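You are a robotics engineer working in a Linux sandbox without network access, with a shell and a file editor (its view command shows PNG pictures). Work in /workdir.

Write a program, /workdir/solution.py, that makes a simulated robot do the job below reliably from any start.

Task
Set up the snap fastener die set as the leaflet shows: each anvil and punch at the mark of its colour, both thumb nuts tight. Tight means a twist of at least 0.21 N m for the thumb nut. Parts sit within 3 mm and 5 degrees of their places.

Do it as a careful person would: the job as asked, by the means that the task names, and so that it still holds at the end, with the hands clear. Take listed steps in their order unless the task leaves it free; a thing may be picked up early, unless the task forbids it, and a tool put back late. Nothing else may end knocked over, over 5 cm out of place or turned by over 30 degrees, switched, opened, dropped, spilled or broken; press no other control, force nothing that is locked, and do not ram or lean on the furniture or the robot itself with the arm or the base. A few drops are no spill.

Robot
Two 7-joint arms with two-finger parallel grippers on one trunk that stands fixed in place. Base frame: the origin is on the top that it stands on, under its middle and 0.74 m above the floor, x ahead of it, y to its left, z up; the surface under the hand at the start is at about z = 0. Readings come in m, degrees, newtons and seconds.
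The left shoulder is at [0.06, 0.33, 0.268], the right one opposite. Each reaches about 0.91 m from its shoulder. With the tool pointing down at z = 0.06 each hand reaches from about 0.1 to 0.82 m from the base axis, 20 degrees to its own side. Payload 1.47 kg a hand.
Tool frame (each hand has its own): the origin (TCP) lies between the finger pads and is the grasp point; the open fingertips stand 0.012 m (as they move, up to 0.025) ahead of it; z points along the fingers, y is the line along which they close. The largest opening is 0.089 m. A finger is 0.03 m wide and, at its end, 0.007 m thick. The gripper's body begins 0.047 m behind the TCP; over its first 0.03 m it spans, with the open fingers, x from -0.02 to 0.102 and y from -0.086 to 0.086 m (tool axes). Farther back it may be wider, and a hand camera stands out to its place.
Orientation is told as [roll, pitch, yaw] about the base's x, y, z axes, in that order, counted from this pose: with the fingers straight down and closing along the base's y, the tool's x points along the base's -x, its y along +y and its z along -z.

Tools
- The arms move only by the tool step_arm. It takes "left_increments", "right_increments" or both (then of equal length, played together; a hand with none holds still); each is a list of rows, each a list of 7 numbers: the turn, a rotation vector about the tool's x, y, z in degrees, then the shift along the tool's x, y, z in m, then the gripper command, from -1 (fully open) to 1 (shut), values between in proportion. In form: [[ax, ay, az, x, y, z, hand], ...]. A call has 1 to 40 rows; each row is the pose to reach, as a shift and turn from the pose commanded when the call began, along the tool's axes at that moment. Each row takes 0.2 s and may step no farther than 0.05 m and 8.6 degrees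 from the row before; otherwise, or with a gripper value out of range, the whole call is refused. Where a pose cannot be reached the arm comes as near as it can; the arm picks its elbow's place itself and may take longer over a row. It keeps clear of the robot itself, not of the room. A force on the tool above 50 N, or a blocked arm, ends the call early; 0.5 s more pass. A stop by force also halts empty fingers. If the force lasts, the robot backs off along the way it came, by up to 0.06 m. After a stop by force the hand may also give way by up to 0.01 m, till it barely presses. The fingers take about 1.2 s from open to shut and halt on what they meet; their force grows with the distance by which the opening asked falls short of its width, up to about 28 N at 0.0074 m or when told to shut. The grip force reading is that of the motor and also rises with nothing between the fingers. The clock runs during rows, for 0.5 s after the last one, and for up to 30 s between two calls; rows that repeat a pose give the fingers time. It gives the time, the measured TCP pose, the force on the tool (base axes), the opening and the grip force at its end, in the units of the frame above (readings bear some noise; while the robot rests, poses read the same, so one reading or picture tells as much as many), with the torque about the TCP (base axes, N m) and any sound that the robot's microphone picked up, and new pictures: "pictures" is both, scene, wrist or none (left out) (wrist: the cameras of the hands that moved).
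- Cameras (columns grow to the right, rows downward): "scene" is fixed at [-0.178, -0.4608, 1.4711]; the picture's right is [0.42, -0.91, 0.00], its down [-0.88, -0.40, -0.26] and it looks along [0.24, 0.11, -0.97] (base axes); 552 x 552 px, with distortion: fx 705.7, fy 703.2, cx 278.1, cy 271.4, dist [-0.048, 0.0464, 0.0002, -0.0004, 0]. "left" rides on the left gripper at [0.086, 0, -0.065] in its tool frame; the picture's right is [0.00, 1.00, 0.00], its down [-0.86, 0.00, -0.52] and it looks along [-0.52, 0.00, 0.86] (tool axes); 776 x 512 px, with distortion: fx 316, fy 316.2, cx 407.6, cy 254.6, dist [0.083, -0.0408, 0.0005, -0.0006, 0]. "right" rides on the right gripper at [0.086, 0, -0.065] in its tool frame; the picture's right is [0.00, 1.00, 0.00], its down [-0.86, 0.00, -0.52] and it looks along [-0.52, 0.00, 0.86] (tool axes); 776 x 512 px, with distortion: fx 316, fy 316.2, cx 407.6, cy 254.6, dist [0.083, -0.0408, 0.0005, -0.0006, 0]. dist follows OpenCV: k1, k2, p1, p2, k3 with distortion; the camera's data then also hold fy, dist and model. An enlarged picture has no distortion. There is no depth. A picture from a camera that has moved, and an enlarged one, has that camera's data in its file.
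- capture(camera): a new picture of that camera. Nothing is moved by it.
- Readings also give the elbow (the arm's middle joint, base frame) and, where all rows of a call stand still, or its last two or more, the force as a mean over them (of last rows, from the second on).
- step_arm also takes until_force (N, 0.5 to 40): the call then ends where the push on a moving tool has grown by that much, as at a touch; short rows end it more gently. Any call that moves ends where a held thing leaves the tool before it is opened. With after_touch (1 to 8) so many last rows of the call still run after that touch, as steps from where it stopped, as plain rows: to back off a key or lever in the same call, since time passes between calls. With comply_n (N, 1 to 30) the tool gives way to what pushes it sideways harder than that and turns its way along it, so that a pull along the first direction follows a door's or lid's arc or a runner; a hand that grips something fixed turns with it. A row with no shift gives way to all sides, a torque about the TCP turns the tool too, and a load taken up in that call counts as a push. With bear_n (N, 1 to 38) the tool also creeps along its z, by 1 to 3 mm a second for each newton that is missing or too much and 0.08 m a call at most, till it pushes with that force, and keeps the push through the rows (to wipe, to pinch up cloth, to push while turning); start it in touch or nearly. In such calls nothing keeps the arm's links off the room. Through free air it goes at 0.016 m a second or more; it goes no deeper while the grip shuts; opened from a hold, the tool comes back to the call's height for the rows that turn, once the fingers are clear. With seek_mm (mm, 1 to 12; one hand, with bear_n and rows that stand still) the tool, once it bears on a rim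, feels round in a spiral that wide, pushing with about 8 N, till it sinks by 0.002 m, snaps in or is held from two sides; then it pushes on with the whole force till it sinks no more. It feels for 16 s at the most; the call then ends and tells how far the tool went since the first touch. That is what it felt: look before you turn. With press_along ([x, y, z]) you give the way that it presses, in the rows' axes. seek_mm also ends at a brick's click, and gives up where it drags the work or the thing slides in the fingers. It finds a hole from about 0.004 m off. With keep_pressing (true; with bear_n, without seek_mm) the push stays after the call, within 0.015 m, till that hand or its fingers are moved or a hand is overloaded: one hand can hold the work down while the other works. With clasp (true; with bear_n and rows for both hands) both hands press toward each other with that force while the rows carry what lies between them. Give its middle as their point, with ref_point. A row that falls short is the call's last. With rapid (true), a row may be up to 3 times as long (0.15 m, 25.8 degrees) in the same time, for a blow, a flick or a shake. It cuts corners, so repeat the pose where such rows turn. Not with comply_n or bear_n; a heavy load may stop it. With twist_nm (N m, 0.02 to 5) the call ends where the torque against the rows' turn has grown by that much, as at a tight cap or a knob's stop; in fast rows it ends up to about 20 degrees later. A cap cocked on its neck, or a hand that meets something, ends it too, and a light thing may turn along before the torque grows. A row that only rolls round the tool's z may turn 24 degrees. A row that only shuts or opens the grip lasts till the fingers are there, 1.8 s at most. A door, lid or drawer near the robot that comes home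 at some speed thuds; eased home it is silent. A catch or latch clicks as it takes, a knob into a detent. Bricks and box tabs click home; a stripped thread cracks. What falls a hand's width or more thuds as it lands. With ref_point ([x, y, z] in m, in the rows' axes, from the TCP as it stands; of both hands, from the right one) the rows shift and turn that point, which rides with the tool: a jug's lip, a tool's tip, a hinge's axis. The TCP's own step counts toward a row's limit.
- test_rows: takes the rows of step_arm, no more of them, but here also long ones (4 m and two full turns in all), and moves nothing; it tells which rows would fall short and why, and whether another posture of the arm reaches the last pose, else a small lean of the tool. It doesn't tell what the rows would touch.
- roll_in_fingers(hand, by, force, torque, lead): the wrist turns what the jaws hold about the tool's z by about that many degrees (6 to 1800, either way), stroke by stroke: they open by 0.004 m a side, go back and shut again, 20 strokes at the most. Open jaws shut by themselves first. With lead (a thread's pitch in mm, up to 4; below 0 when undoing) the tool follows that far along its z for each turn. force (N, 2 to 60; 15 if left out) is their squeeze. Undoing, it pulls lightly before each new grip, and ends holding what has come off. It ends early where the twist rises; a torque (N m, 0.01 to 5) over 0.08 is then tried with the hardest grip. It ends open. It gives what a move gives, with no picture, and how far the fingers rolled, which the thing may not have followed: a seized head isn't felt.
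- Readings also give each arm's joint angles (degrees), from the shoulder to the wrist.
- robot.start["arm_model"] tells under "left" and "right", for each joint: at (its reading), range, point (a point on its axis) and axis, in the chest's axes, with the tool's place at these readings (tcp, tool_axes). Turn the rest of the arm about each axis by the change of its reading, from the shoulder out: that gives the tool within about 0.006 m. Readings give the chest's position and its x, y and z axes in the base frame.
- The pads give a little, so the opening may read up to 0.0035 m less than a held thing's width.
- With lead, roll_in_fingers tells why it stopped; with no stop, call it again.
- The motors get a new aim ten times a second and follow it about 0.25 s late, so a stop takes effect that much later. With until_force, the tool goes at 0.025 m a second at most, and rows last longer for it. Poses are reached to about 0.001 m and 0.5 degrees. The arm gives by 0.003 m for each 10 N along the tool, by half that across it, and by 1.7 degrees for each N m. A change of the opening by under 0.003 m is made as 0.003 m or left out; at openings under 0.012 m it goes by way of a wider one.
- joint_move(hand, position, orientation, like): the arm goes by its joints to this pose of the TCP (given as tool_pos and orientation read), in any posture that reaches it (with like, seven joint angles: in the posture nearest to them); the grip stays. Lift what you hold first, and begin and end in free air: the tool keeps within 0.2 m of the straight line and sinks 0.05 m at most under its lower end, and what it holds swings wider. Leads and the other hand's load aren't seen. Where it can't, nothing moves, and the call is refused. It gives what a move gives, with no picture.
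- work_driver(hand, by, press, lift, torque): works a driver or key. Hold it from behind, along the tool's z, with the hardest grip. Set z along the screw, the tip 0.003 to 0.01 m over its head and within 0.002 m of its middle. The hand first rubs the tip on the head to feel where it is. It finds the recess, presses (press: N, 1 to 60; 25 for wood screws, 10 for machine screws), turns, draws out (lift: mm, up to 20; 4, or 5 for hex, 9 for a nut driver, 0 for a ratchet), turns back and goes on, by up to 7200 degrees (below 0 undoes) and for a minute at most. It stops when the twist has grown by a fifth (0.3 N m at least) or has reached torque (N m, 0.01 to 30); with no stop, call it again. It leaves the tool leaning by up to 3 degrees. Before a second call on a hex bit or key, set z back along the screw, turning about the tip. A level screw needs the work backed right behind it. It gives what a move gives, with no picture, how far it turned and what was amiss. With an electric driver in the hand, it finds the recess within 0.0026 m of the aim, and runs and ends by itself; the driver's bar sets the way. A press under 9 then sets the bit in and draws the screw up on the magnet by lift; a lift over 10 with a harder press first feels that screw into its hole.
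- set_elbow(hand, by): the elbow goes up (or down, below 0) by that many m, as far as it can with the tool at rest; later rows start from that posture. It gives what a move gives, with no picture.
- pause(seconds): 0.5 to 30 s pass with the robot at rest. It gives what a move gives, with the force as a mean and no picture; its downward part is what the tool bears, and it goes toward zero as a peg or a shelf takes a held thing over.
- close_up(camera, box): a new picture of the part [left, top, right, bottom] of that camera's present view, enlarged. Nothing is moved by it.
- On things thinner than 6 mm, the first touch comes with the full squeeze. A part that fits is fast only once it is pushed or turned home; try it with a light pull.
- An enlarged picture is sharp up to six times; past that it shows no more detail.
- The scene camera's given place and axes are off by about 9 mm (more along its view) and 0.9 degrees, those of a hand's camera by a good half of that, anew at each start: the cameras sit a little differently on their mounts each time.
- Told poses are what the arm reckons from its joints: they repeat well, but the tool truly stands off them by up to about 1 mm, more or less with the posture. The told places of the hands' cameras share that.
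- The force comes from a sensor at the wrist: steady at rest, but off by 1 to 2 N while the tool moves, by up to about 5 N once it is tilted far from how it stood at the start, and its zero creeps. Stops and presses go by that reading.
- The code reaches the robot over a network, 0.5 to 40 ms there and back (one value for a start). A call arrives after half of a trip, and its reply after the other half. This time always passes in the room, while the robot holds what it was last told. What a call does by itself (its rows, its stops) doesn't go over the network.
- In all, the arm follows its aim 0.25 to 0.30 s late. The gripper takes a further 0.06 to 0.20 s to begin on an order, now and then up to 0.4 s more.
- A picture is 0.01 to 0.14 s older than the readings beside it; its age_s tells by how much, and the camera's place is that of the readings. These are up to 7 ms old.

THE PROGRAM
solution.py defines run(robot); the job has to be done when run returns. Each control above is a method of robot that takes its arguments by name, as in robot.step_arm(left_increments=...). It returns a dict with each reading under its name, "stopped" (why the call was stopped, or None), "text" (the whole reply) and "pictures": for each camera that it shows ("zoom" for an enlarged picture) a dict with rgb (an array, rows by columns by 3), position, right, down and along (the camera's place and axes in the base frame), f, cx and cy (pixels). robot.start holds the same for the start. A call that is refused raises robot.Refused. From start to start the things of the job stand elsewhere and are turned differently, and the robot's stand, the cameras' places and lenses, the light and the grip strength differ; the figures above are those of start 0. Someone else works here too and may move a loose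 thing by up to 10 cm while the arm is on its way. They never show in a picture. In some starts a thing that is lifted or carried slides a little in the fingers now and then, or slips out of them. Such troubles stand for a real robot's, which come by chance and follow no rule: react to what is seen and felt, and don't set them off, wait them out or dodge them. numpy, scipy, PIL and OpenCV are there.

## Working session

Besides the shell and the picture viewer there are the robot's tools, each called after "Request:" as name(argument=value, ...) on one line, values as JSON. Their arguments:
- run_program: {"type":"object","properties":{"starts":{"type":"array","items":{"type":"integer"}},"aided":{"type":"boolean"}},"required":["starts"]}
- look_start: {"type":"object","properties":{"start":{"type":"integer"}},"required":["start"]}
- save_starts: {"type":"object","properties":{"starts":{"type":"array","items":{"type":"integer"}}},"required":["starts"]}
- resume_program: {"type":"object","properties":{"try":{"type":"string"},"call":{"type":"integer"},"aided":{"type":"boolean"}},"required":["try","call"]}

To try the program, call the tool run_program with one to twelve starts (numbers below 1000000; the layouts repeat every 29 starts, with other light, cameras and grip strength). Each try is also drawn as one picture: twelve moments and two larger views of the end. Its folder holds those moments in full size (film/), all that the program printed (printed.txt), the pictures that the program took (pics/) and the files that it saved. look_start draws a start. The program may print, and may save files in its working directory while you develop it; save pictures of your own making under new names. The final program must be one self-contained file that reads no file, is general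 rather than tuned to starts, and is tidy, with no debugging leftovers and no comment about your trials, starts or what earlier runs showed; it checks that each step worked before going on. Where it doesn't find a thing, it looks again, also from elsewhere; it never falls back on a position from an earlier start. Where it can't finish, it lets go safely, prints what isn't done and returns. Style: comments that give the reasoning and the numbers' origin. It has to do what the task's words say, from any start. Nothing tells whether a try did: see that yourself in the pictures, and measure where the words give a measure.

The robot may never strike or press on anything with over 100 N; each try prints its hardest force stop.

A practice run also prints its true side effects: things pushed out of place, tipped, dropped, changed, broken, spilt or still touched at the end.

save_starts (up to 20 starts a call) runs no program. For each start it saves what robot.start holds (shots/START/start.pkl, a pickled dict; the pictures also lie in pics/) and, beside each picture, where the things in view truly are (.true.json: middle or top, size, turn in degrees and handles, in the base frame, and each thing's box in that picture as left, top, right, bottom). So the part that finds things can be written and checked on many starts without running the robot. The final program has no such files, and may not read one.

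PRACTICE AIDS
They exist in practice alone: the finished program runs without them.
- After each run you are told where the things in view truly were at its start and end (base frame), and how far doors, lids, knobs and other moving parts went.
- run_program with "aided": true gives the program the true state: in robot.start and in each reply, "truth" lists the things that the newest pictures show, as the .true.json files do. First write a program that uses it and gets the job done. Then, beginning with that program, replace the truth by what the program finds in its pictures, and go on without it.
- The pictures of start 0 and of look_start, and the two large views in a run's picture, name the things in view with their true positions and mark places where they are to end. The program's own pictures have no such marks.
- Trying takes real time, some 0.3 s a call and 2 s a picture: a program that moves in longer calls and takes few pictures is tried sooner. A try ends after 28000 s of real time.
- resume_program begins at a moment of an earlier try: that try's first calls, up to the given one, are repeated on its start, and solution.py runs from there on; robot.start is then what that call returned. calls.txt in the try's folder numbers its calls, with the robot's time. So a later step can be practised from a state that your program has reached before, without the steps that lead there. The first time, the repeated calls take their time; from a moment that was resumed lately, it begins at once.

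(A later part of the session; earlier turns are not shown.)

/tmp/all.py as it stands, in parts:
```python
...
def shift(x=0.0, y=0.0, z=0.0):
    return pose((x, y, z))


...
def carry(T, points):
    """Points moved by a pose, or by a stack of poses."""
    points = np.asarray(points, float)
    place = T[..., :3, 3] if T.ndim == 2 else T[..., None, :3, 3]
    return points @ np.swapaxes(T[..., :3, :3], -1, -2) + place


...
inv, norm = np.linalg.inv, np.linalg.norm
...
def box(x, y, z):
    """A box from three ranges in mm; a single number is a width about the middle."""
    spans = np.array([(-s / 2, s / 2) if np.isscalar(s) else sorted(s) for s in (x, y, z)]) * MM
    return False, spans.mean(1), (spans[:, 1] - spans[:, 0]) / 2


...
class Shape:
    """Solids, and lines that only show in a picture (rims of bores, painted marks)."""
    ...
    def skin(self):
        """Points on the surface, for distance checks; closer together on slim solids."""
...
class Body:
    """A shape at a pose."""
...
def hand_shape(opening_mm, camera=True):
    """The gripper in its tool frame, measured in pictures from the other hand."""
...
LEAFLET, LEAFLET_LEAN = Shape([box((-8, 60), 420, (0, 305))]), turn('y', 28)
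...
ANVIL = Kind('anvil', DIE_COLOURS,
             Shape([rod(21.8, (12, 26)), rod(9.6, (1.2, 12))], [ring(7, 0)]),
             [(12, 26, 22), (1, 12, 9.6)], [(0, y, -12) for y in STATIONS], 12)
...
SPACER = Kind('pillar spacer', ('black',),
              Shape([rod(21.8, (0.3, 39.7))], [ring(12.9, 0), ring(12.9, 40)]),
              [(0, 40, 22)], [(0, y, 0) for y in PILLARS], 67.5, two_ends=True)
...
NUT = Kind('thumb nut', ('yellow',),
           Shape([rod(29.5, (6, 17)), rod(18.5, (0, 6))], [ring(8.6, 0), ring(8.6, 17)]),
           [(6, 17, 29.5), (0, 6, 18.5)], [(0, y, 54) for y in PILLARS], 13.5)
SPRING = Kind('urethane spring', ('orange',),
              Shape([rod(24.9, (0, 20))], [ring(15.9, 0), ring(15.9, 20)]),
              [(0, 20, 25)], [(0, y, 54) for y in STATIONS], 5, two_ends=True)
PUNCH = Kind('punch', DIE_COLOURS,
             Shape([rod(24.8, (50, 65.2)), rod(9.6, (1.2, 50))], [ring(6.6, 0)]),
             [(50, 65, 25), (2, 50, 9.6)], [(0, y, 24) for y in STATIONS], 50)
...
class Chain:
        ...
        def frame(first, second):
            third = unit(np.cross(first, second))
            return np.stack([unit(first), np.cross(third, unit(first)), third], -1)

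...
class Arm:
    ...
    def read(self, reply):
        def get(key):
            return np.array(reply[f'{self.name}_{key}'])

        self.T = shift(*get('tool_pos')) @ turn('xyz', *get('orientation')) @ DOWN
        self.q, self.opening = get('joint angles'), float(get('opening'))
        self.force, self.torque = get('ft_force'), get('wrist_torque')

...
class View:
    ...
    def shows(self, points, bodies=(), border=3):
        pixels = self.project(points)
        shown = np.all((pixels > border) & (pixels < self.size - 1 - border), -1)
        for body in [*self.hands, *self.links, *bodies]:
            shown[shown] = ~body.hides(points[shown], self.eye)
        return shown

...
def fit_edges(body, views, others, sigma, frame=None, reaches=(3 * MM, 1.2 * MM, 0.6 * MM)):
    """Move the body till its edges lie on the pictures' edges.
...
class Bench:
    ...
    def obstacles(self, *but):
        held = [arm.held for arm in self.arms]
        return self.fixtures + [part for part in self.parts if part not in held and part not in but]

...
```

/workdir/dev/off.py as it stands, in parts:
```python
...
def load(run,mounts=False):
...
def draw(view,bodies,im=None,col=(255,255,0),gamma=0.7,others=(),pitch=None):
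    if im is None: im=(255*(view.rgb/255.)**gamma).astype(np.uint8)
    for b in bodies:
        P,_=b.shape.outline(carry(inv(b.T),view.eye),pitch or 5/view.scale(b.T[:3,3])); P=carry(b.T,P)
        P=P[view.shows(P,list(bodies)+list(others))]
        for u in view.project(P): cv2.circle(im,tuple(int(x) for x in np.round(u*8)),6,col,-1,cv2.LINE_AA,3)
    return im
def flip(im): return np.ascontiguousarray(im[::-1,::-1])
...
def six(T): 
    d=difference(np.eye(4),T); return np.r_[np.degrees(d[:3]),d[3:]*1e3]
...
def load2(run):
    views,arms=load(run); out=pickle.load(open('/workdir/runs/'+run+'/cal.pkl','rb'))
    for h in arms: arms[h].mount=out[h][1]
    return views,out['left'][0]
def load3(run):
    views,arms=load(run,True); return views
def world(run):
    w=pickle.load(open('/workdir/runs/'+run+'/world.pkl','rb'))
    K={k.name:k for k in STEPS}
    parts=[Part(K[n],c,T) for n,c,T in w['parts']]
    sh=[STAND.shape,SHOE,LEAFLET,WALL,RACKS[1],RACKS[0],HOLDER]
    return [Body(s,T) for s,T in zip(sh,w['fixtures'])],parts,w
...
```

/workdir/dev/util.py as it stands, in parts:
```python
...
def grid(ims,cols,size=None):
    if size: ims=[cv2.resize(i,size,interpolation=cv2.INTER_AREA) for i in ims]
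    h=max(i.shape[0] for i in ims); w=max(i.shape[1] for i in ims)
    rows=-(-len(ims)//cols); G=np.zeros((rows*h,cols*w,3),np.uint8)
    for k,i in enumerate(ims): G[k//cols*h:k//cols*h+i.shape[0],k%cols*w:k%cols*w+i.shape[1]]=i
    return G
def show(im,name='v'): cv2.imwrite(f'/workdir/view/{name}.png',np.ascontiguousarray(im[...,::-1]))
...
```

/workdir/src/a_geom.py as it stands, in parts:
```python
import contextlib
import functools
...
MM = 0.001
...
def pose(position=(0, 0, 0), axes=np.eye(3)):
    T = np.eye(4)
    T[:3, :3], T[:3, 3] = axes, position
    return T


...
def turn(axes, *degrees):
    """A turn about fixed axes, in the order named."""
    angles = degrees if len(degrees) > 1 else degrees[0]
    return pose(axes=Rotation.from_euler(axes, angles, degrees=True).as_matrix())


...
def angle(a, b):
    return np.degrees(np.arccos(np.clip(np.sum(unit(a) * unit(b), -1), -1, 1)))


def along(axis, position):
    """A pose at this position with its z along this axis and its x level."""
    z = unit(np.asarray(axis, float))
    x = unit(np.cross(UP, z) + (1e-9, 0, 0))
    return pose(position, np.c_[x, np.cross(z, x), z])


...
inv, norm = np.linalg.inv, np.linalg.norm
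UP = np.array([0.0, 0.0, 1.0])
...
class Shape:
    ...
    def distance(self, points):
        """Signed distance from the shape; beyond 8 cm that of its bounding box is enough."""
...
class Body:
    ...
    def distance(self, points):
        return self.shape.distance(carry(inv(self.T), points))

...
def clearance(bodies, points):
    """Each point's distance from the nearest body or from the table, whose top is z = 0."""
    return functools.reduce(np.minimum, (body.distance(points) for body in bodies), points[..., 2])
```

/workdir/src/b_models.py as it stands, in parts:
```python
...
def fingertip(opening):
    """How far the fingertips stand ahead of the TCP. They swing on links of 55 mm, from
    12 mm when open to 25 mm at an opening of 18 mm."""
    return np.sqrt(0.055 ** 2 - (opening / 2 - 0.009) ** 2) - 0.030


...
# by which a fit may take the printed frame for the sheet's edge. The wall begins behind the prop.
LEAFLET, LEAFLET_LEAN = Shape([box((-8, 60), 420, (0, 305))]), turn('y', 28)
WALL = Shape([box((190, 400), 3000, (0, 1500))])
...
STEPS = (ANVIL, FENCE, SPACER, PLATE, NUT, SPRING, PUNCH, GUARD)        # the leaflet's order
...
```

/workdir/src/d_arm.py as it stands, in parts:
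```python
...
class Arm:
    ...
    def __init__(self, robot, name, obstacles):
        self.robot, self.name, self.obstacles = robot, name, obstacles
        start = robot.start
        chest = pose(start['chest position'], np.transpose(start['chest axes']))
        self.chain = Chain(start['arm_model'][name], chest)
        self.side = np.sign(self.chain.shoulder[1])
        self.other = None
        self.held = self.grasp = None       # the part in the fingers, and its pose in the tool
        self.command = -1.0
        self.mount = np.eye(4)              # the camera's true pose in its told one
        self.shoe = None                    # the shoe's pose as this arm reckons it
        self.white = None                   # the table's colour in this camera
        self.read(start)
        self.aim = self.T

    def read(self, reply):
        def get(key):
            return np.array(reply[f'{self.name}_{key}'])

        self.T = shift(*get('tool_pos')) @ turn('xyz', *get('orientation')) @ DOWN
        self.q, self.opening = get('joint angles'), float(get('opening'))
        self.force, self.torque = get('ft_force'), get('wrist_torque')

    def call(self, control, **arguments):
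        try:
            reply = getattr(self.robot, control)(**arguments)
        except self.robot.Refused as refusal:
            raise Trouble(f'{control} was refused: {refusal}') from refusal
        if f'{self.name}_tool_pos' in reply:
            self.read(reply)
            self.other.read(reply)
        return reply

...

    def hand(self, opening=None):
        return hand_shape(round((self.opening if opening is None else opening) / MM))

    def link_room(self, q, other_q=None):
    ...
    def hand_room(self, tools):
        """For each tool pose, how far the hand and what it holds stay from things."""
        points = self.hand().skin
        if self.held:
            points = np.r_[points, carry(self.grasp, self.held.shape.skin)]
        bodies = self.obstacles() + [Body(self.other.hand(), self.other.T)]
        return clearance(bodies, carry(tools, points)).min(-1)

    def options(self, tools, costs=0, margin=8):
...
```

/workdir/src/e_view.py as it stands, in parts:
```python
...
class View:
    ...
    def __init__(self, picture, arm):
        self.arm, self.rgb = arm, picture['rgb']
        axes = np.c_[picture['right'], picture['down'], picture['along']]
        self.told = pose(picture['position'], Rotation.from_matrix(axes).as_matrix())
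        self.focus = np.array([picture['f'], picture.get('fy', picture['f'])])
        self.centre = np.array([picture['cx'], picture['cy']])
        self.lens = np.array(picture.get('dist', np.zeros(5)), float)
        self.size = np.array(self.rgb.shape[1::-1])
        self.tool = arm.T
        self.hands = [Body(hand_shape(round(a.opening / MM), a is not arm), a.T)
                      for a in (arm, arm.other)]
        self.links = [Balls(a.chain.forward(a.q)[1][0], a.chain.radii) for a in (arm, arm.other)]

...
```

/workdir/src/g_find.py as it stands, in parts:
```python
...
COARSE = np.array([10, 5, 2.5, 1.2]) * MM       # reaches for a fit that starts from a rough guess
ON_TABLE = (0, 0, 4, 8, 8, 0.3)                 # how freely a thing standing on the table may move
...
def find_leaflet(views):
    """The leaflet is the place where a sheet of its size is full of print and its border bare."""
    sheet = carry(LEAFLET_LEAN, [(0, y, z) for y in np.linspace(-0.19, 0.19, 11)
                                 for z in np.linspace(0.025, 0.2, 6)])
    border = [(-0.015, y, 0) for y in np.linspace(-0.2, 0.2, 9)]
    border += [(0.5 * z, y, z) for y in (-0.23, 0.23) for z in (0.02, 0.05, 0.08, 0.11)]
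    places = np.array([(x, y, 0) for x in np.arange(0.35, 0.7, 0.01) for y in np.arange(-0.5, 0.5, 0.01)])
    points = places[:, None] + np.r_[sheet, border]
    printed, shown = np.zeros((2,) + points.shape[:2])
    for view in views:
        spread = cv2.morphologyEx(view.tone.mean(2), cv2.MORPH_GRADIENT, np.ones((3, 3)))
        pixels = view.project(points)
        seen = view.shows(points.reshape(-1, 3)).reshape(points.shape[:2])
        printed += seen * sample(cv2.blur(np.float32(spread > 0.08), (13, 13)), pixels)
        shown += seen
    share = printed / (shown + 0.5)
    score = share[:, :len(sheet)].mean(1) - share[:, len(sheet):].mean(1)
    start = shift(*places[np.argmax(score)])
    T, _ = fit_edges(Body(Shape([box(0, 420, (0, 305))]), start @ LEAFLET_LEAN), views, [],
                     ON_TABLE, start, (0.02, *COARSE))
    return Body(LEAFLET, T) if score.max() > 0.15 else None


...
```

View /workdir/view/v.png

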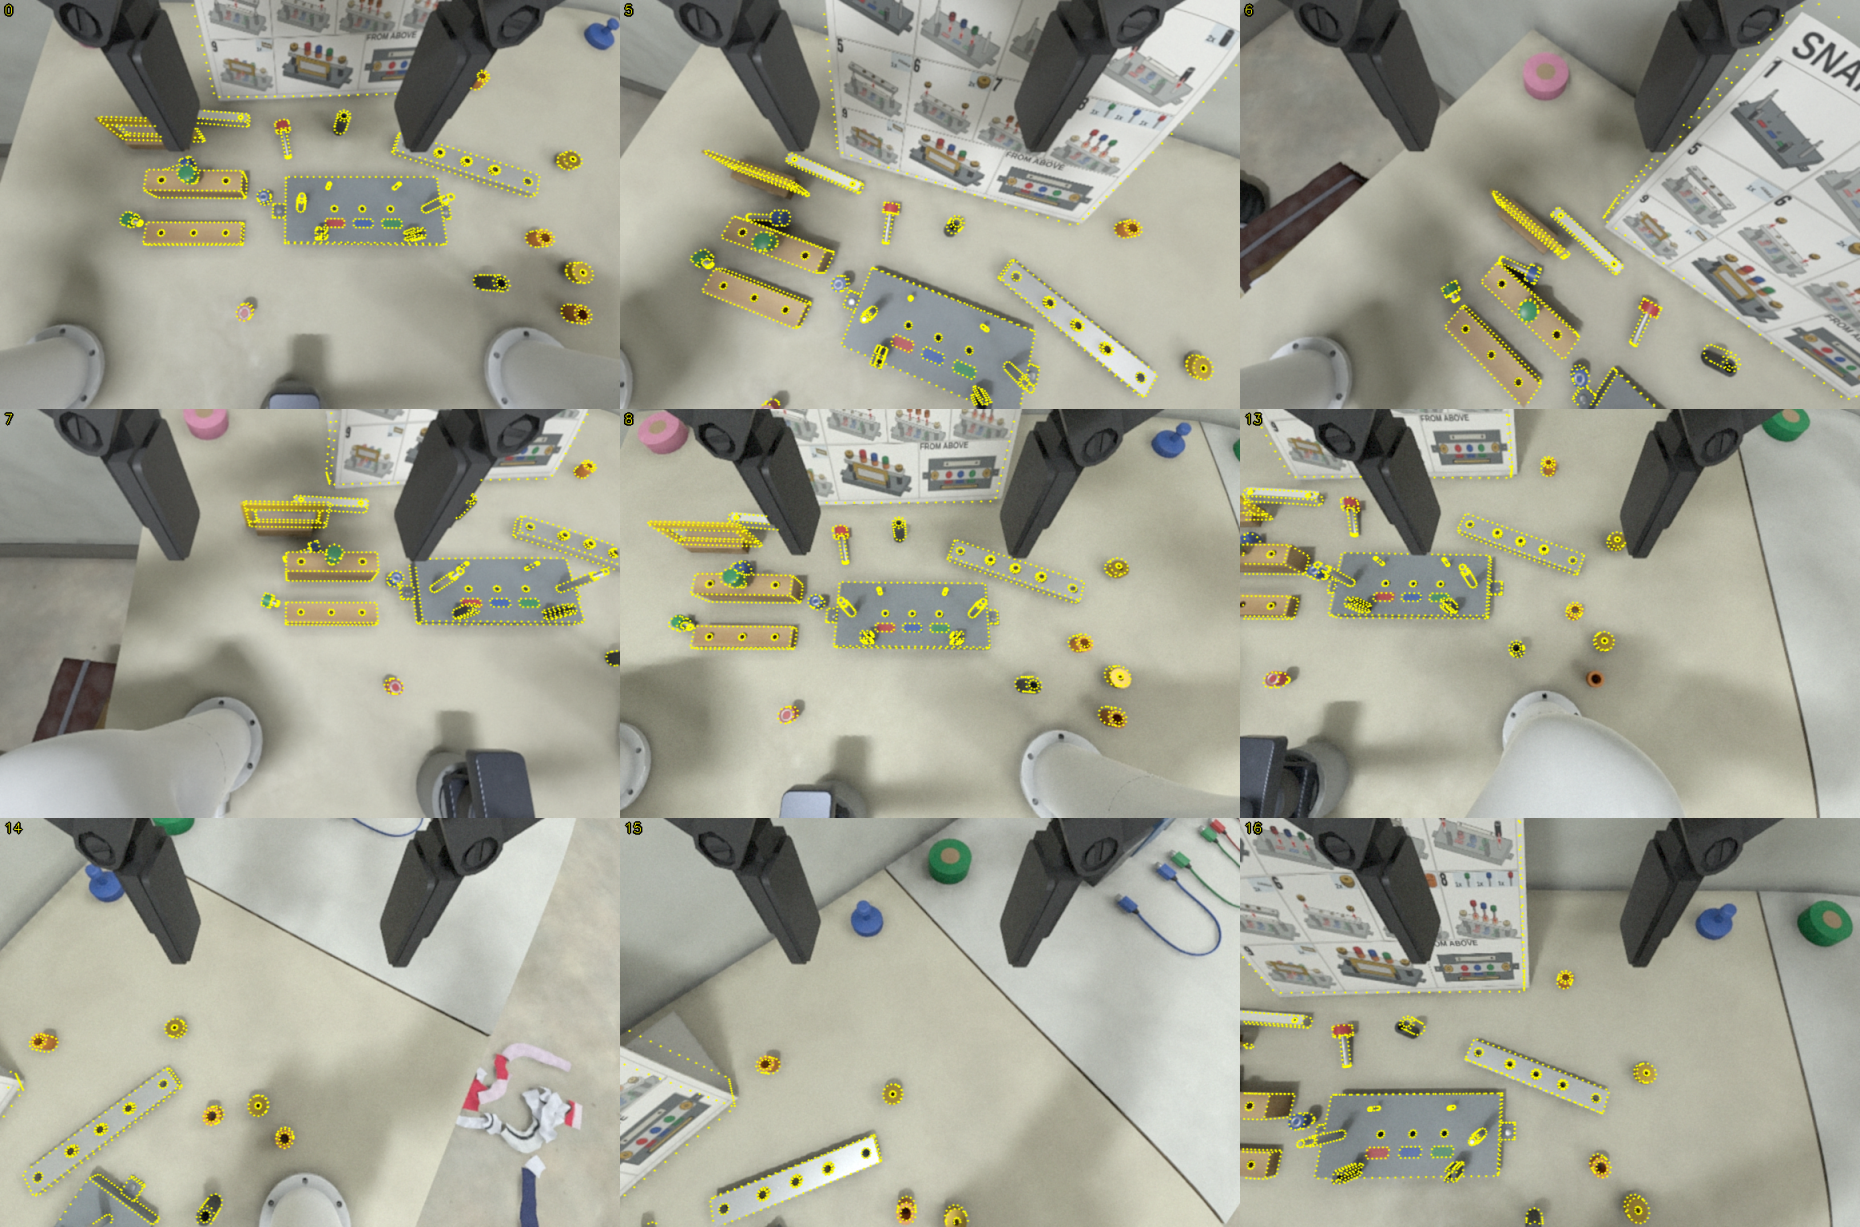

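```bash
cd /workdir/dev && python3 - <<'E'
import json
allt=json.load(open('../allt.json'))
for s,L in allt.items():
    out=[]
    for t in L:
        if t['name'] in('anvil','punch'): out.append((t['name'][0],t['tilt'],int(t['centre'][2]*1000),int(t['centre'][0]*1000),int(t['centre'][1]*1000)))
    print(s,len(L),' '.join(f'{a}{b}/{c}({x},{y})' for a,b,c,x,y in sorted(out)),[ (t['name'],t['tilt']) for t in L if t['name'] not in('anvil','punch') and t['tilt']!=0])
E
cat ../runs/002_start0/printed.txt | head -30; ls ../runs/011_start9
```

```text
0 16 a0/13(115,118) a0/13(117,-24) a0/19(205,60) p0/38(285,60) p81/10(322,72) p180/34(308,-72) []
1 15 a0/13(115,126) a0/13(225,101) a180/13(276,19) p0/38(335,110) p0/38(335,160) p79/11(335,-8) []
2 16 a0/13(79,216) a0/13(140,200) a0/13(304,276) p0/34(360,281) p0/38(335,360) p81/10(339,217) []
3 16 a0/13(162,202) a0/13(284,143) a180/13(188,207) p0/38(335,210) p81/10(377,302) p81/10(418,124) []
4 16 a0/13(153,173) a0/13(157,233) a90/11(264,218) p0/38(335,310) p0/38(335,360) p81/10(290,213) []
5 16 a0/13(166,194) a0/13(224,371) a0/13(372,247) p0/38(335,310) p81/10(329,427) p81/10(408,174) []
6 16 a0/13(87,111) a0/13(133,212) a0/13(359,347) p11/38(252,256) p81/10(271,128) p81/10(275,310) []
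7 16 a0/13(145,-77) a0/13(171,118) a0/19(255,110) p0/38(335,110) p81/10(279,14) p81/10(391,156) []
8 16 a0/13(69,164) a0/13(85,49) a0/13(222,299) p28/32(311,253) p81/10(240,220) p81/10(311,106) []
9 16 a0/13(139,71) a0/13(313,52) a90/11(275,260) p0/38(335,160) p81/10(367,206) p81/10(425,19) []
10 16 a0/19(255,260) a0/19(255,310) a90/11(256,142) p81/10(295,281) p81/10(337,146) p81/10(376,345) []
11 16 a0/13(230,326) a0/13(287,459) a0/19(255,410) p0/38(335,410) p0/38(335,460) p81/10(369,241) []
12 16 a0/13(92,171) a0/13(224,375) a0/19(255,310) p81/10(293,357) p81/10(314,221) p81/10(380,293) []
13 16 a0/13(107,215) a59/10(237,373) p0/38(285,360) p81/10(293,493) p153/34(234,260) []
14 16 a0/13(242,-8) a0/13(296,87) a0/13(339,261) p28/32(361,118) p81/10(411,-71) p81/10(452,68) []
15 16 a0/13(289,136) a90/11(164,106) a90/11(262,-2) p0/38(335,110) p81/10(252,250) p87/12(309,5) []
16 16 a0/13(185,26) a0/19(255,210) a180/13(190,281) p0/38(335,260) p81/10(389,244) p81/10(413,12) []
17 16 a0/13(258,212) a0/13(264,413) a0/13(388,295) p81/10(267,487) p81/10(411,221) p81/10(507,299) []
18 16 a0/13(109,208) a0/13(173,255) a180/13(242,441) p0/38(335,310) p81/10(297,397) p83/10(340,177) []
19 16 a0/13(43,150) a0/13(74,80) a0/13(188,104) p0/38(335,210) p81/10(275,313) p180/34(244,90) []
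[{'name': 'anvil', 'centre': [0.205, 0.06, 0.019], 'size': [0.022, 0.022, 0.026], 'yaw': -90.0, 'tilt': 0, 'foot_top_z': [0.006, 0.032]}, {'name': 'punch', 'centre': [0.308, -0.072, 0.034], 'size': [0.025, 0.025, 0.068], 'yaw': 10.0, 'tilt': 180, 'foot_top_z': [0.0, 0.068]}, {'name': 'urethane spring', 'centre': [0.401, -0.296, 0.01], 'size': [0.025, 0.025, 0.02], 'yaw': 118.0, 'tilt': 0, 'foot_top_z': [0.0, 0.02]}, {'name': 'anvil', 'centre': [0.117, -0.024, 0.013], 'size': [0.022, 0.022, 0.026], 'yaw': -116.0, 'tilt': 0, 'foot_top_z': [0.0, 0.026]}, {'name': 'punch', 'centre': [0.322, 0.072, 0.01], 'size': [0.025, 0.025, 0.068], 'yaw': -178.0, 'tilt': 81, 'foot_top_z': [-0.01, 0.029]}, {'name': 'urethane spring', 'centre': [0.266, -0.62, 0.01], 'size': [0.025, 0.025, 0.02], 'yaw': -147.0, 'tilt': 0, 'foot_top_z': [0.0, 0.02]}, {'name': 'anvil', 'centre': [0.115, 0.118, 0.013], 'size': [0.022, 0.022, 0.026], 'yaw': 78.0, 'tilt': 0, 'foot_top_z': [0.0, 0.026]}, {'name': 'punch', 'centre': [0.285, 0.06, 0.038], 'size': [0.025, 0.025, 0.068], 'yaw': -90.0, 'tilt': 0, 'foot_top_z': [0.004, 0.072]}, {'name': 'urethane spring', 'centre': [0.263, -0.418, 0.01], 'size': [0.025, 0.025, 0.02], 'yaw': 123.0, 'tilt': 0, 'foot_top_z': [0.0, 0.02]}, {'name': 'cloth fence', 'centre': [0.377, -0.017, 0.008], 'size': [0.136, 0.016, 0.016], 'yaw': -91.0, 'tilt': 0, 'foot_top_z': [0.0, 0.016]}, {'name': 'guide plate', 'centre': [0.402, -0.546, 0.01], 'size': [0.232, 0.036, 0.019], 'yaw': -121.0, 'tilt': 0, 'foot_top_z': [0.0, 0.019]}, {'name': 'pillar spacer', 'centre': [0.377, -0.342, 0.02], 'size': [0.022, 0.022, 0.04], 'yaw': 172.0, 'tilt': 0, 'foot_top_z': [0.0, 0.04]}, {'name': 'pillar spacer', 'centre': [0.082, -0.502, 0.02], 'size': [0.022, 0.022, 0.04], 'yaw': -11.0, 'tilt': 0, 'foot_top_z':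 [0.0, 0.04]}, {'name': 'finger guard', 'centre': [0.375, 0.14, 0.035], 'size': [0.14, 0.005, 0.06], 'yaw': -90.0, 'tilt': 0, 'foot_top_z': [0.005, 0.065]}, {'name': 'thumb nut', 'centre': [0.262, -0.479, 0.009], 'size': [0.03, 0.03, 0.017], 'yaw': -33.0, 'tilt': 0, 'foot_top_z': [0.0, 0.017]}, {'name': 'thumb nut', 'centre': [0.141, -0.536, 0.009], 'size': [0.03, 0.03, 0.017], 'yaw': 103.0, 'tilt': 0, 'foot_top_z': [0.0, 0.017]}]
t: 1.2
left_tool_pos: [0.3996, -0.1596, 0.3289]
left_orientation: [0.0, -24.8, 0.2]
left_ft_force: [0.0, -0.2, -0.4]
left_wrist_torque: [-0.02, 0.02, 0.0]
left_opening: 0.0888
left_gripper_force: 0.1
left_joint angles: [70.9, 13.4, -9.2, 89.5, -21.5, 66.9, -110.8]
left_elbow: [0.106, 0.2209, 0.541]
right_tool_pos: [0.0681, -0.7304, 0.3188]
right_orientation: [0.0, 0.0, 0.0]
right_ft_force: [0.0, 0.0, 0.1]
right_wrist_torque: [0.0, 0.01, 0.0]
right_opening: 0.0888
right_gripper_force: 0.1
right_joint angles: [-79.6, -15.5, -8.0, 117.9, -2.2, 77.4, 93.1]
right_elbow: [0.0481, -0.3041, 0.564]
chest position: [0.0001, -0.0001, 0.268]
chest axes: [[1.0, -0.0001, 0.0], [0.0001, 1.0, 0.0], [0.0, 0.0, 1.0]]
taken
{'position': array([ 0.2942, -0.1603,  0.3526]), 'right': array([-3.5e-03,  1.0e+00, -3.0e-04]), 'down': array([0.5593, 0.0023, 0.8289]), 'along': array([ 0.8289,  0.0028, -0.5594]), 'f': 316.0, 'cx': 407.6, 'cy': 254.6, 'fy': 316.2, 'dist': array([ 0.083 , -0.0408,  0.0005, -0.0006,  0.    ]), 'model': 'radial', 'age_s': 0.115}
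1.75 times; it has an f, cx and cy of its own
{'position': array([ 0.2942, -0.1604,  0.3528]), 'right': array([-0.003 ,  1.    , -0.0014]), 'down': array([0.5586, 0.0029, 0.8294]), 'along': array([ 0.8294,  0.0017, -0.5586]), 'f': 554.3, 'cx': 408.2, 'cy': 398.7, 'age_s': 0.098, 'rgb': (513, 776, 3)}
3.63 times; it has an f, cx and cy of its own
{'position': array([ 0.294 , -0.1604,  0.3532]), 'right': array([-0.0028,  1.    , -0.0021]), 'down': array([0.5579, 0.0033, 0.8299]), 'along': array([ 0.8299,  0.0013, -0.558 ]), 'f': 1147.2, 'cx': 731.2, 'cy': 792.7, 'age_s': 0.105, 'rgb': (513, 776, 3)}
3.63 times; it has an f, cx and cy of its own
{'position': array([ 0.2941, -0.1604,  0.3533]), 'right': array([-0.0027,  1.    , -0.0025]), 'down': array([0.5577, 0.0036, 0.83  ]), 'along': array([ 0.83  ,  0.0009, -0.5577]), 'f': 1146.0, 'cx': 27.4, 'cy': 792.1, 'age_s': 0.089, 'rgb': (513, 776, 3)}
3.56 times; it has an f, cx and cy of its own
{'position': array([ 0.2942, -0.1606,  0.3534]), 'right': array([-0.0027,  1.    , -0.0028]), 'down': array([0.5575, 0.0038, 0.8302]), 'along': array([ 8.302e-01,  7.000e-04, -5.575e-01]), 'f': 1123.8, 'cx': 724.8, 'cy': 334.1, 'age_s': 0.096, 'rgb': (513, 776, 3)}
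calls.txt
film
film.png
log.txt
pics
printed.txt
solution.py
views.pkl
world.pkl
```

```bash
cd /workdir && python3 - <<'E'
import re
def sub(f,a,b):
    s=open(f).read(); assert s.count(a)==1,(f,a,s.count(a)); open(f,'w').write(s.replace(a,b))
sub('src/g_find.py',"for x in np.arange(0.35, 0.7, 0.01) for y in np.arange(-0.5, 0.5, 0.01)])","for x in np.arange(0.35, 0.7, 0.015) for y in np.arange(-0.5, 0.5, 0.02)])")
sub('src/g_find.py',"""    start = shift(*places[np.argmax(score)])
    T, _ = fit_edges(Body(Shape([box(0, 420, (0, 305))]), start @ LEAFLET_LEAN), views, [],
                     ON_TABLE, start, (0.02, *COARSE))
    return Body(LEAFLET, T) if score.max() > 0.15 else None
""","""    paper = Shape([box(0, 420, (0, 305))])
    starts = [shift(*places[np.argmax(score)]) @ shift(x, y) for x in (-0.015, 0, 0.015) for y in (-0.01, 0.01)]
    T, _ = max((fit_edges(Body(paper, start @ LEAFLET_LEAN), views, [], (0, 0, 2, 8, 8, 0), start, COARSE)
                for start in starts), key=lambda fit: fit[1])
    return Body(LEAFLET, T) if score.max() > 0.15 else None
""")
E
cd dev && cat > t13.py <<'E'
from off import *
ims=[]
V=load3('011_start9'); sets=[[v for v in V[:17] if v.tag=='whole']]
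for s in (2,3,4,5):
    V,S=load2(f'010_start{s}'); sets.append([v for v in V if v.tag=='survey'])
for sv in sets:
    t=time.time(); lf=find_leaflet(sv); print(six(lf.T@inv(LEAFLET_LEAN)),time.time()-t)
    b=Body(Shape([box(0, 420, (0, 305))]),lf.T)
    v=max(sv,key=lambda v:v.shows(carry(b.T,b.shape.skin[::7])).sum())
    ims.append(flip(draw(v,[b],col=(255,0,0))))
show(grid(ims,3,(560,370)))
print(len(hand_shape(30).skin))
E
python3 t13.py
```

```text
[  0.    -0.     3.58 522.49 -72.12   0.  ] 2.533050298690796
[ -0.     0.     1.03 520.59 -76.27  -0.  ] 2.4185073375701904
[ -0.     0.     0.08 503.03  43.93   0.  ] 2.35825514793396
[ -0.     0.    -1.35 508.23  52.79   0.  ] 2.4540178775787354
[ -0.    -0.    -0.38 521.51  23.92  -0.  ] 2.3338615894317627
1976
```

View /workdir/view/v.png

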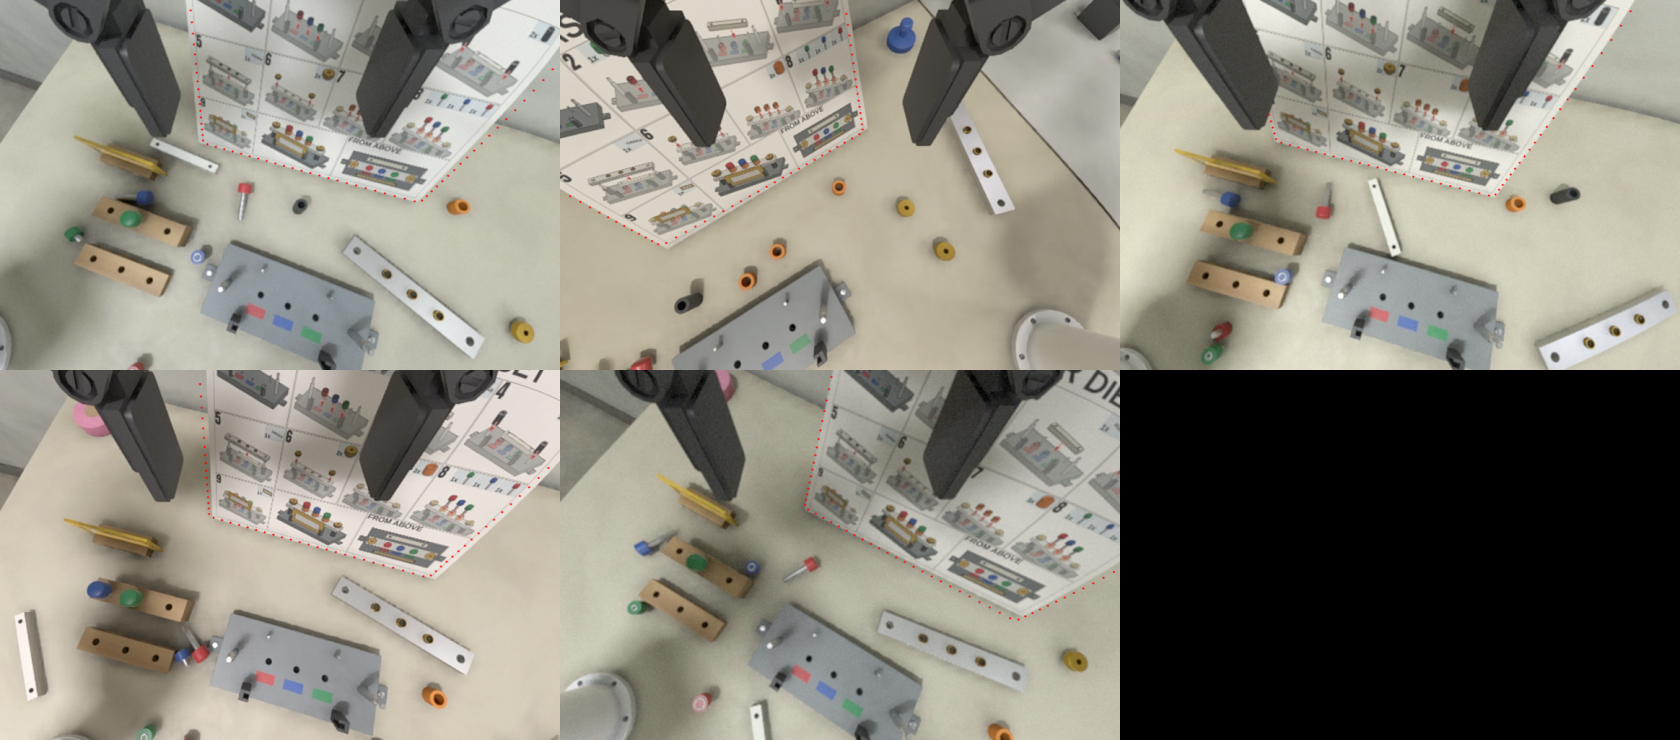

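```bash
cd /workdir && python3 - <<'E'
def sub(f,a,b):
    s=open(f).read(); assert s.count(a)==1,(f,a,s.count(a)); open(f,'w').write(s.replace(a,b))
sub('src/b_models.py',"Shape([box((-8, 60), 420, (0, 305))])","Shape([box((-8, 60), 440, (0, 305))])")
sub('src/d_arm.py',"""        self.held = self.grasp = None       # the part in the fingers, and its pose in the tool
""","""        self.held = self.grasp = None       # the part in the fingers, and its pose in the tool
        self.width = 0.0                    # how wide the part is between the pads
""")
sub('src/d_arm.py',"""        self.force, self.torque = get('ft_force'), get('wrist_torque')
""","""        self.force, self.torque = get('ft_force'), get('wrist_torque')
        if self.held:
            self.held.T = self.T @ self.grasp
""")
sub('src/d_arm.py',"""        if f'{self.name}_tool_pos' in reply:
""","""        log_call(self, control, arguments, reply)  # DEV
        if f'{self.name}_tool_pos' in reply:
""")
sub('src/d_arm.py',"""    def hand(self, opening=None):
        return hand_shape(round((self.opening if opening is None else opening) / MM))
""","""    def hand(self, camera=True):
        return hand_shape(round((self.width if self.held else self.opening) / MM), camera)

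    def holds(self):
        \"\"\"Whether the opening is that of the part; the pads give by up to 3.5 mm.\"\"\"
        return -4.5 * MM < self.opening - self.width < 2.5 * MM
""")
sub('src/d_arm.py',"""        bodies = self.obstacles() + [Body(self.other.hand(), self.other.T)]
        return""","""        bodies = self.obstacles() + [Body(self.other.hand(), self.other.T)]
        bodies += [self.other.held] if self.other.held else []
        return""")
sub('src/e_view.py',"""        self.hands = [Body(hand_shape(round(a.opening / MM), a is not arm), a.T)
                      for a in (arm, arm.other)]
""","""        self.hands = [Body(a.hand(camera=a is not arm), a.T) for a in (arm, arm.other)]
""")
E
cat > src/i_grip.py <<'E'


# ---------------------------------------------------------------------------------------------
# Choosing grips. Costs are on one scale with the arm's degrees of joint travel: 100 is a real
# drawback. Every choice is checked against the hand's shape and the things around.
# ---------------------------------------------------------------------------------------------

APPROACH = 0.06                 # the last stretch to a grip runs this far along the fingers
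GAPS = (7 * MM, 3.5 * MM)       # room between each pad and the part: usual, and in a narrow place
HANDOVER_COST = 260

# tool: the tool's pose in the part's frame. slant: degrees off coming straight down on its top.
Grip = collections.namedtuple('Grip', 'cost tool width slant')


def back(tools, by=APPROACH):
    return tools @ shift(z=-by)


def lean(tools):
    """Degrees by which the fingers are off pointing straight down."""
    return angle(tools[..., :3, 2], -UP)


@functools.cache
def grips(kind):
    """All sound ways to pinch a part across its x, cheapest first."""
    found = []
    for low, high, width in kind.zones:
        # Where the pads can touch: along a line on a round part, all over the side of a bar.
        ys = [0] if kind.is_round else np.arange(-0.06, 0.061, 0.004)
        patch = np.array([(0, y, z) for y in ys for z in np.arange(low, high + 1e-6, 0.5 * MM)])
        face = pose((low + high) / 2 * UP, [[0, 1, 0], [1, 0, 0], [0, 0, -1]])
        tip, hand = fingertip(width), hand_shape(round(width / MM))
        wider = kind.shape.skin[np.abs(kind.shape.skin[:, 0]) > width / 2 + MM]
        asides = np.arange(-20, 21, 4) if kind.is_round else np.arange(-40, 41, 10)
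        offsets = np.array([shift(aside * MM, 0, depth * MM - tip)
                            for aside in asides for depth in np.arange(-6, 25, 1.5)])
        for slant in range(-170, 181, 10) if kind.is_round else range(-30, 31, 10):
            for tool in face @ turn('y', slant) @ offsets:
                # A pad is 30 mm wide; what lies within 2.5 mm of its edges does not count.
                touch = carry(inv(tool), patch)
                on = (np.abs(touch[:, 0]) < 0.0125) & (touch[:, 2] < tip - 2.5 * MM) & (touch[:, 2] > -0.01)
                length = np.ptp(patch[on, 2]) if on.any() else 0
                if length < min(4 * MM, (high - low) / 2):
                    continue
                # The hand has to pass the part's wider portions, with the pads half open.
                if len(wider) and hand.distance(carry(inv([tool, back(tool, 0.012), back(tool, 0.03)]), wider)).min() < 1.5 * MM:
                    continue
                middle = touch[on].mean(0)
                cost = (12 * max(min(high - low - 3 * MM, 0.012) - length, 0) + 4 * abs(middle[0])
                        + 8 * max(middle[2] + 6 * MM - tip, 0) + 0.5 * (tip - middle[2])
                        + norm(patch[on].mean(0) - kind.middle) * (1 if kind.is_round else 2)) / MM
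                found.append(Grip(cost, tool, width, abs(slant)))
    return sorted(found, key=lambda grip: grip.cost)


def hand_gap(tools, opening, bodies):
    """For each tool pose, how far the hand stays from the bodies and the table. A few of the
    hand's points are tried first, since they rule out most of what does not fit."""
    skin = hand_shape(round(opening / MM)).skin
    gaps = np.ones(len(tools))
    for points in (skin[::37], skin[::7], skin):
        left = gaps > 0
        gaps[left] = clearance(bodies, carry(tools[left], points)).min(-1)
    return gaps


def crowding(gaps):
    """Poses are known to about a millimetre: less room than that is none, 5 mm is plenty."""
    return np.where(gaps < 1.2 * MM, np.inf, 7 * (np.maximum(5 * MM - gaps, 0) / MM) ** 2)


def near(bodies, point, reach=0.22):
    return [body for body in bodies if body.distance(point[None]) < reach]


def settings(kind, grip, seat, bodies):
    """The ways to let a part go at its seat from this grip, as (cost, tool, drop). Once it is
    well on its way in, it may slide down the rest by itself."""
    tools, found = seat @ kind.twins @ grip.tool, []
    tools, bodies = tools[lean(tools) < 63], near(bodies, seat[:3, 3])
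    for drop in np.array([0, 0.15, 0.3, 0.45]) * kind.entry:
        raised = shift(z=drop) @ tools
        gaps = hand_gap(raised, grip.width + 2 * GAPS[1], bodies)
        costs = crowding(gaps + 0.7 * MM) + 150 * drop / kind.entry + 2.5 * lean(tools)
        found += [(cost, tool, drop) for cost, tool in zip(costs, tools) if cost < np.inf]
        tools = tools[gaps < 3 * MM]
    return sorted(found, key=lambda setting: setting[0])


def takeovers(kind, giver):
    """The grips from straight above its top in which the other hand can take the part over from
    this grip, cheapest first."""
    upright = [grip for grip in grips(kind) if grip.slant == 0 and grip.width == kind.zones[0, 2]]
    upright = upright[:4] if kind.is_round else upright[:40]
    takers = [grip._replace(tool=twin @ grip.tool) for grip in upright
              for twin in kind.twins[::2 if kind.is_round else 1]]
    tools = shift(z=1) @ np.array([taker.tool for taker in takers])     # far above the table
    holder = [Body(hand_shape(round(giver.width / MM + 2 * GAPS[1] / MM)), shift(z=1) @ giver.tool),
              Body(hand_shape(round(giver.width / MM)), shift(z=1) @ giver.tool)]
    costs = crowding(hand_gap(tools, takers[0].width + 2 * GAPS[0], holder) - MM)
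    return sorted((taker._replace(cost=taker.cost + cost) for taker, cost in zip(takers, costs)
                   if cost < np.inf), key=lambda taker: taker.cost)


def pickings(part, bodies, seat):
    """Ways to take a part up that also lead on to its seat, as (cost, grip, gap), about
    cheapest first. With no seat given, any way to take it up will do."""
    kind, bodies = part.kind, near(bodies, part.middle, 1.0)
    around = near(bodies, part.middle)
    all_grips, rated = grips(kind), []
    tools = part.T @ kind.twins[:, None] @ np.array([grip.tool for grip in all_grips])
    costs, widths, slants = (np.array([getattr(grip, field) for grip in all_grips])
                             for field in ('cost', 'width', 'slant'))
    # The pads should stand upright, so that both reach equally far down the part.
    costs = costs + 2 * lean(tools) + 200 * np.abs(tools[..., 2, 1])
    lowest = tools[..., 2, 3] + fingertip(widths) * tools[..., 2, 2] - 0.016 * np.abs(tools[..., 2, 0])
    possible = (lean(tools) < 47) & (lowest > 1.5 * MM)
    routes = [('direct', 2.5 * slants, slants <= 60), ('handover', HANDOVER_COST, slants >= 0)]
    for route, extra, suits in routes if seat is not None else [('aside', 0, True)]:
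        rated += [((costs + extra)[twin, number], twin, number, route)
                  for twin, number in np.argwhere(possible & suits)]

    @functools.cache
    def onward(number, route):
        grip = all_grips[number]
        if route == 'direct':
            return min((cost - 2.5 * grip.slant for cost, _, _ in settings(kind, grip, seat, bodies)[:1]), default=np.inf)
        if route == 'handover':
            return min((taker.cost for taker in takeovers(kind, grip)[:1]), default=np.inf)
        return 0

    waiting = []
    rated.sort()
    for batch in (rated[i:i + 60] for i in range(0, len(rated), 60)):
        while waiting and waiting[0][0] <= batch[0][0] + 30:
            yield waiting.pop(0)
        for width in {widths[number] for _, _, number, _ in batch}:
            some = [item for item in batch if widths[item[2]] == width]
            at = np.array([tools[twin, number] for _, twin, number, _ in some])
            # The table is known better than any thing, so the fingertips may come closer to it.
            lifted = [Body(body.shape, shift(z=3 * MM) @ body.T) for body in around]
            extras = np.array([crowding(hand_gap(shift(z=3 * MM) @ at, width + 2 * gap, lifted)) + extra
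                               for gap, extra in zip(GAPS, (0, 45))])
            for (cost, twin, number, route), extra, gap in zip(some, extras.min(0), extras.argmin(0)):
                if extra < np.inf and onward(number, route) < np.inf:
                    grip = all_grips[number]._replace(tool=kind.twins[twin] @ all_grips[number].tool)
                    waiting.append((cost + extra + onward(number, route), grip, GAPS[gap], route))
        waiting.sort(key=lambda item: item[0])
    yield from waiting
E
sed -i 's/^import contextlib/import collections\nimport contextlib/' src/a_geom.py
cd dev && cat > t14.py <<'E'
from off import *
F,P,w=world('011_start9'); F=F[:6]
for k in STEPS:
    t=time.time(); g=grips(k); print(k.name,len(g),round(time.time()-t,1),[(round(x.cost),x.slant,(x.tool[:3,3]*1e3).round(1).tolist()) for x in g if x.slant==0][:3])
for p in P:
    if p.kind.is_round: p.T=along(p.T[:3,2],p.T[:3,3])
for p in P:
    t=time.time(); seat=F[1].T@p.kind.seats[0]
    L=list(itertools.islice(pickings(p,F+[q for q in P if q is not p],seat),12))
    print(p,round(float(angle(p.T[:3,2],UP))),round(time.time()-t,1),[(round(c),g.slant,round(g.width*1e3),round(float(lean(p.T@g.tool))),gap*1e3,r[0]) for c,g,gap,r in L[:12:4]])
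E
python3 t14.py
```

```text
anvil 4052 0.7 [(5, 0, [0.0, 0.0, 35.0]), (5, 0, [0.0, 0.0, 33.5]), (6, 0, [0.0, 0.0, 36.5])]
cloth fence 1109 0.0 [(5, 0, [0.0, 0.0, 22.5]), (6, 0, [0.0, 0.0, 21.0]), (6, 0, [0.0, 0.0, 24.0])]
pillar spacer 6234 0.2 [(10, 0, [0.0, 0.0, 27.0]), (10, 0, [0.0, 0.0, 25.5]), (11, 0, [0.0, 0.0, 28.5])]
guide plate 1087 0.0 [(5, 0, [0.0, 0.0, 22.3]), (5, 0, [0.0, 0.0, 20.8]), (6, 0, [0.0, 0.0, 19.3])]
thumb nut 3842 0.8 [(4, 0, [0.0, 0.0, 28.7]), (5, 0, [0.0, 0.0, 30.2]), (5, 0, [0.0, 0.0, 27.2])]
urethane spring 4868 0.2 [(6, 0, [0.0, 0.0, 22.9]), (7, 0, [0.0, 0.0, 21.4]), (7, 0, [0.0, 0.0, 24.4])]
punch 7149 1.1 [(5, 0, [0.0, 0.0, 71.9]), (5, 0, [0.0, 0.0, 73.4]), (6, 0, [0.0, 0.0, 74.9])]
finger guard 1089 0.0 [(5, 0, [0.0, 0.0, 68.6]), (5, 0, [0.0, 0.0, 67.1]), (6, 0, [0.0, 0.0, 65.6])]
yellow finger guard 0 0.6 [(5, 0, 5, 0, 7.0, 'd'), (6, 0, 5, 0, 7.0, 'd'), (7, 0, 5, 0, 7.0, 'd')]
white guide plate 0 0.7 [(33, 0, 36, 0, 7.0, 'd'), (48, 0, 36, 0, 7.0, 'd'), (66, 0, 36, 0, 7.0, 'd')]
white cloth fence 0 0.5 [(53, 0, 16, 0, 7.0, 'd'), (72, 0, 16, 0, 7.0, 'd'), (79, 0, 16, 0, 7.0, 'd')]
yellow thumb nut 1 0.5 [(6, 0, 30, 1, 7.0, 'd'), (6, 0, 30, 1, 7.0, 'd'), (6, 0, 30, 1, 7.0, 'd')]
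yellow thumb nut 1 0.5 [(7, 0, 30, 1, 7.0, 'd'), (7, 0, 30, 1, 7.0, 'd'), (8, 0, 30, 1, 7.0, 'd')]
orange urethane spring 0 1.1 [(9, 0, 25, 0, 7.0, 'd'), (9, 0, 25, 0, 7.0, 'd'), (9, 0, 25, 0, 7.0, 'd')]
orange urethane spring 1 1.2 [(9, 0, 25, 1, 7.0, 'd'), (9, 0, 25, 1, 7.0, 'd'), (9, 0, 25, 1, 7.0, 'd')]
orange urethane spring 2 1.1 [(14, 0, 25, 2, 7.0, 'd'), (14, 0, 25, 2, 7.0, 'd'), (14, 0, 25, 2, 7.0, 'd')]
black pillar spacer 0 4.7 [(14, 0, 22, 0, 7.0, 'd'), (14, 0, 22, 0, 7.0, 'd'), (14, 0, 22, 0, 7.0, 'd')]
black pillar spacer 1 3.3 [(16, 0, 22, 1, 7.0, 'd'), (17, 0, 22, 1, 7.0, 'd'), (17, 0, 22, 1, 7.0, 'd')]
red punch 81 1.7 [(197, 60, 25, 21, 7.0, 'd'), (217, 60, 25, 21, 7.0, 'd'), (225, 60, 25, 21, 7.0, 'd')]
blue anvil 1 6.6 [(53, 0, 22, 1, 7.0, 'd'), (54, 0, 22, 1, 7.0, 'd'), (55, 0, 22, 1, 7.0, 'd')]
red anvil 0 4.0 [(52, 0, 22, 0, 7.0, 'd'), (52, 0, 22, 0, 7.0, 'd'), (52, 0, 22, 0, 7.0, 'd')]
green punch 2 2.5 [(9, 0, 25, 2, 7.0, 'd'), (9, 0, 25, 2, 7.0, 'd'), (10, 0, 25, 2, 7.0, 'd')]
blue punch 80 1.1 []
green anvil 90 4.0 []
```

```bash
cd /workdir/dev && cat > t15.py <<'E'
from off import *
V=load3('011_start9'); F,P,w=world('011_start9'); F=F[:6]
ims=[flip(draw(V[i],F[4:]+P)) for i in (39,40,41,42)]
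show(grid(ims,2,(620,409)))
for p in P[-2:]:
    p.T=along(p.T[:3,2],p.T[:3,3])
    print(p,p.middle*1e3,p.T[:3,2],[ (i,round(float(b.distance(carry(p.T,p.shape.skin)).min()*1e3),1)) for i,b in enumerate(F+P) if b is not p and b.distance(p.middle[None])<0.07])
    L=list(itertools.islice(pickings(p,F+[q for q in P if q is not p],None),30))
    print([(round(c),g.slant,round(g.width*1e3),round(float(lean(p.T@g.tool))),gap*1e3,r[0]) for c,g,gap,r in L[::3]])
for k in (ANVIL,PUNCH,SPRING,SPACER,NUT):
    t=time.time(); G=[g for g in grips(k) if g.slant==90][:200]; ok=[g for g in G if takeovers(k,g)]
    print(k.name,len(G),len(ok),time.time()-t,[(round(g.cost),round(g.width*1e3),round(takeovers(k,g)[0].cost)) for g in ok[:4]])
E
python3 t15.py
```

```text
blue punch [372.67 185.18  12.78] [ 0.27 -0.95  0.17] [(4, 2.6), (6, 34.7), (19, 25.3)]
[]
green anvil [276.87 266.25  10.41] [0.33 0.94 0.  ] [(4, 38.8), (5, 13.3)]
[(3, 90, 22, 0, 7.0, 'a'), (4, 90, 22, 0, 7.0, 'a'), (19, 90, 22, 0, 7.0, 'a'), (19, 90, 22, 0, 7.0, 'a'), (20, 90, 22, 0, 7.0, 'a'), (23, 80, 22, 10, 7.0, 'a'), (26, 90, 22, 0, 7.0, 'a'), (31, 90, 22, 0, 7.0, 'a'), (31, 90, 22, 0, 7.0, 'a'), (31, 90, 22, 0, 7.0, 'a')]
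anvil 200 18 3.3328585624694824 [(85, 10, 51), (85, 10, 51), (86, 10, 51), (86, 10, 51)]
punch 200 62 12.987261772155762 [(31, 10, 6), (31, 10, 6), (31, 10, 6), (31, 10, 6)]
urethane spring 200 0 2.2351174354553223 []
pillar spacer 200 0 2.2082176208496094 []
thumb nut 200 0 2.2224390506744385 []
```

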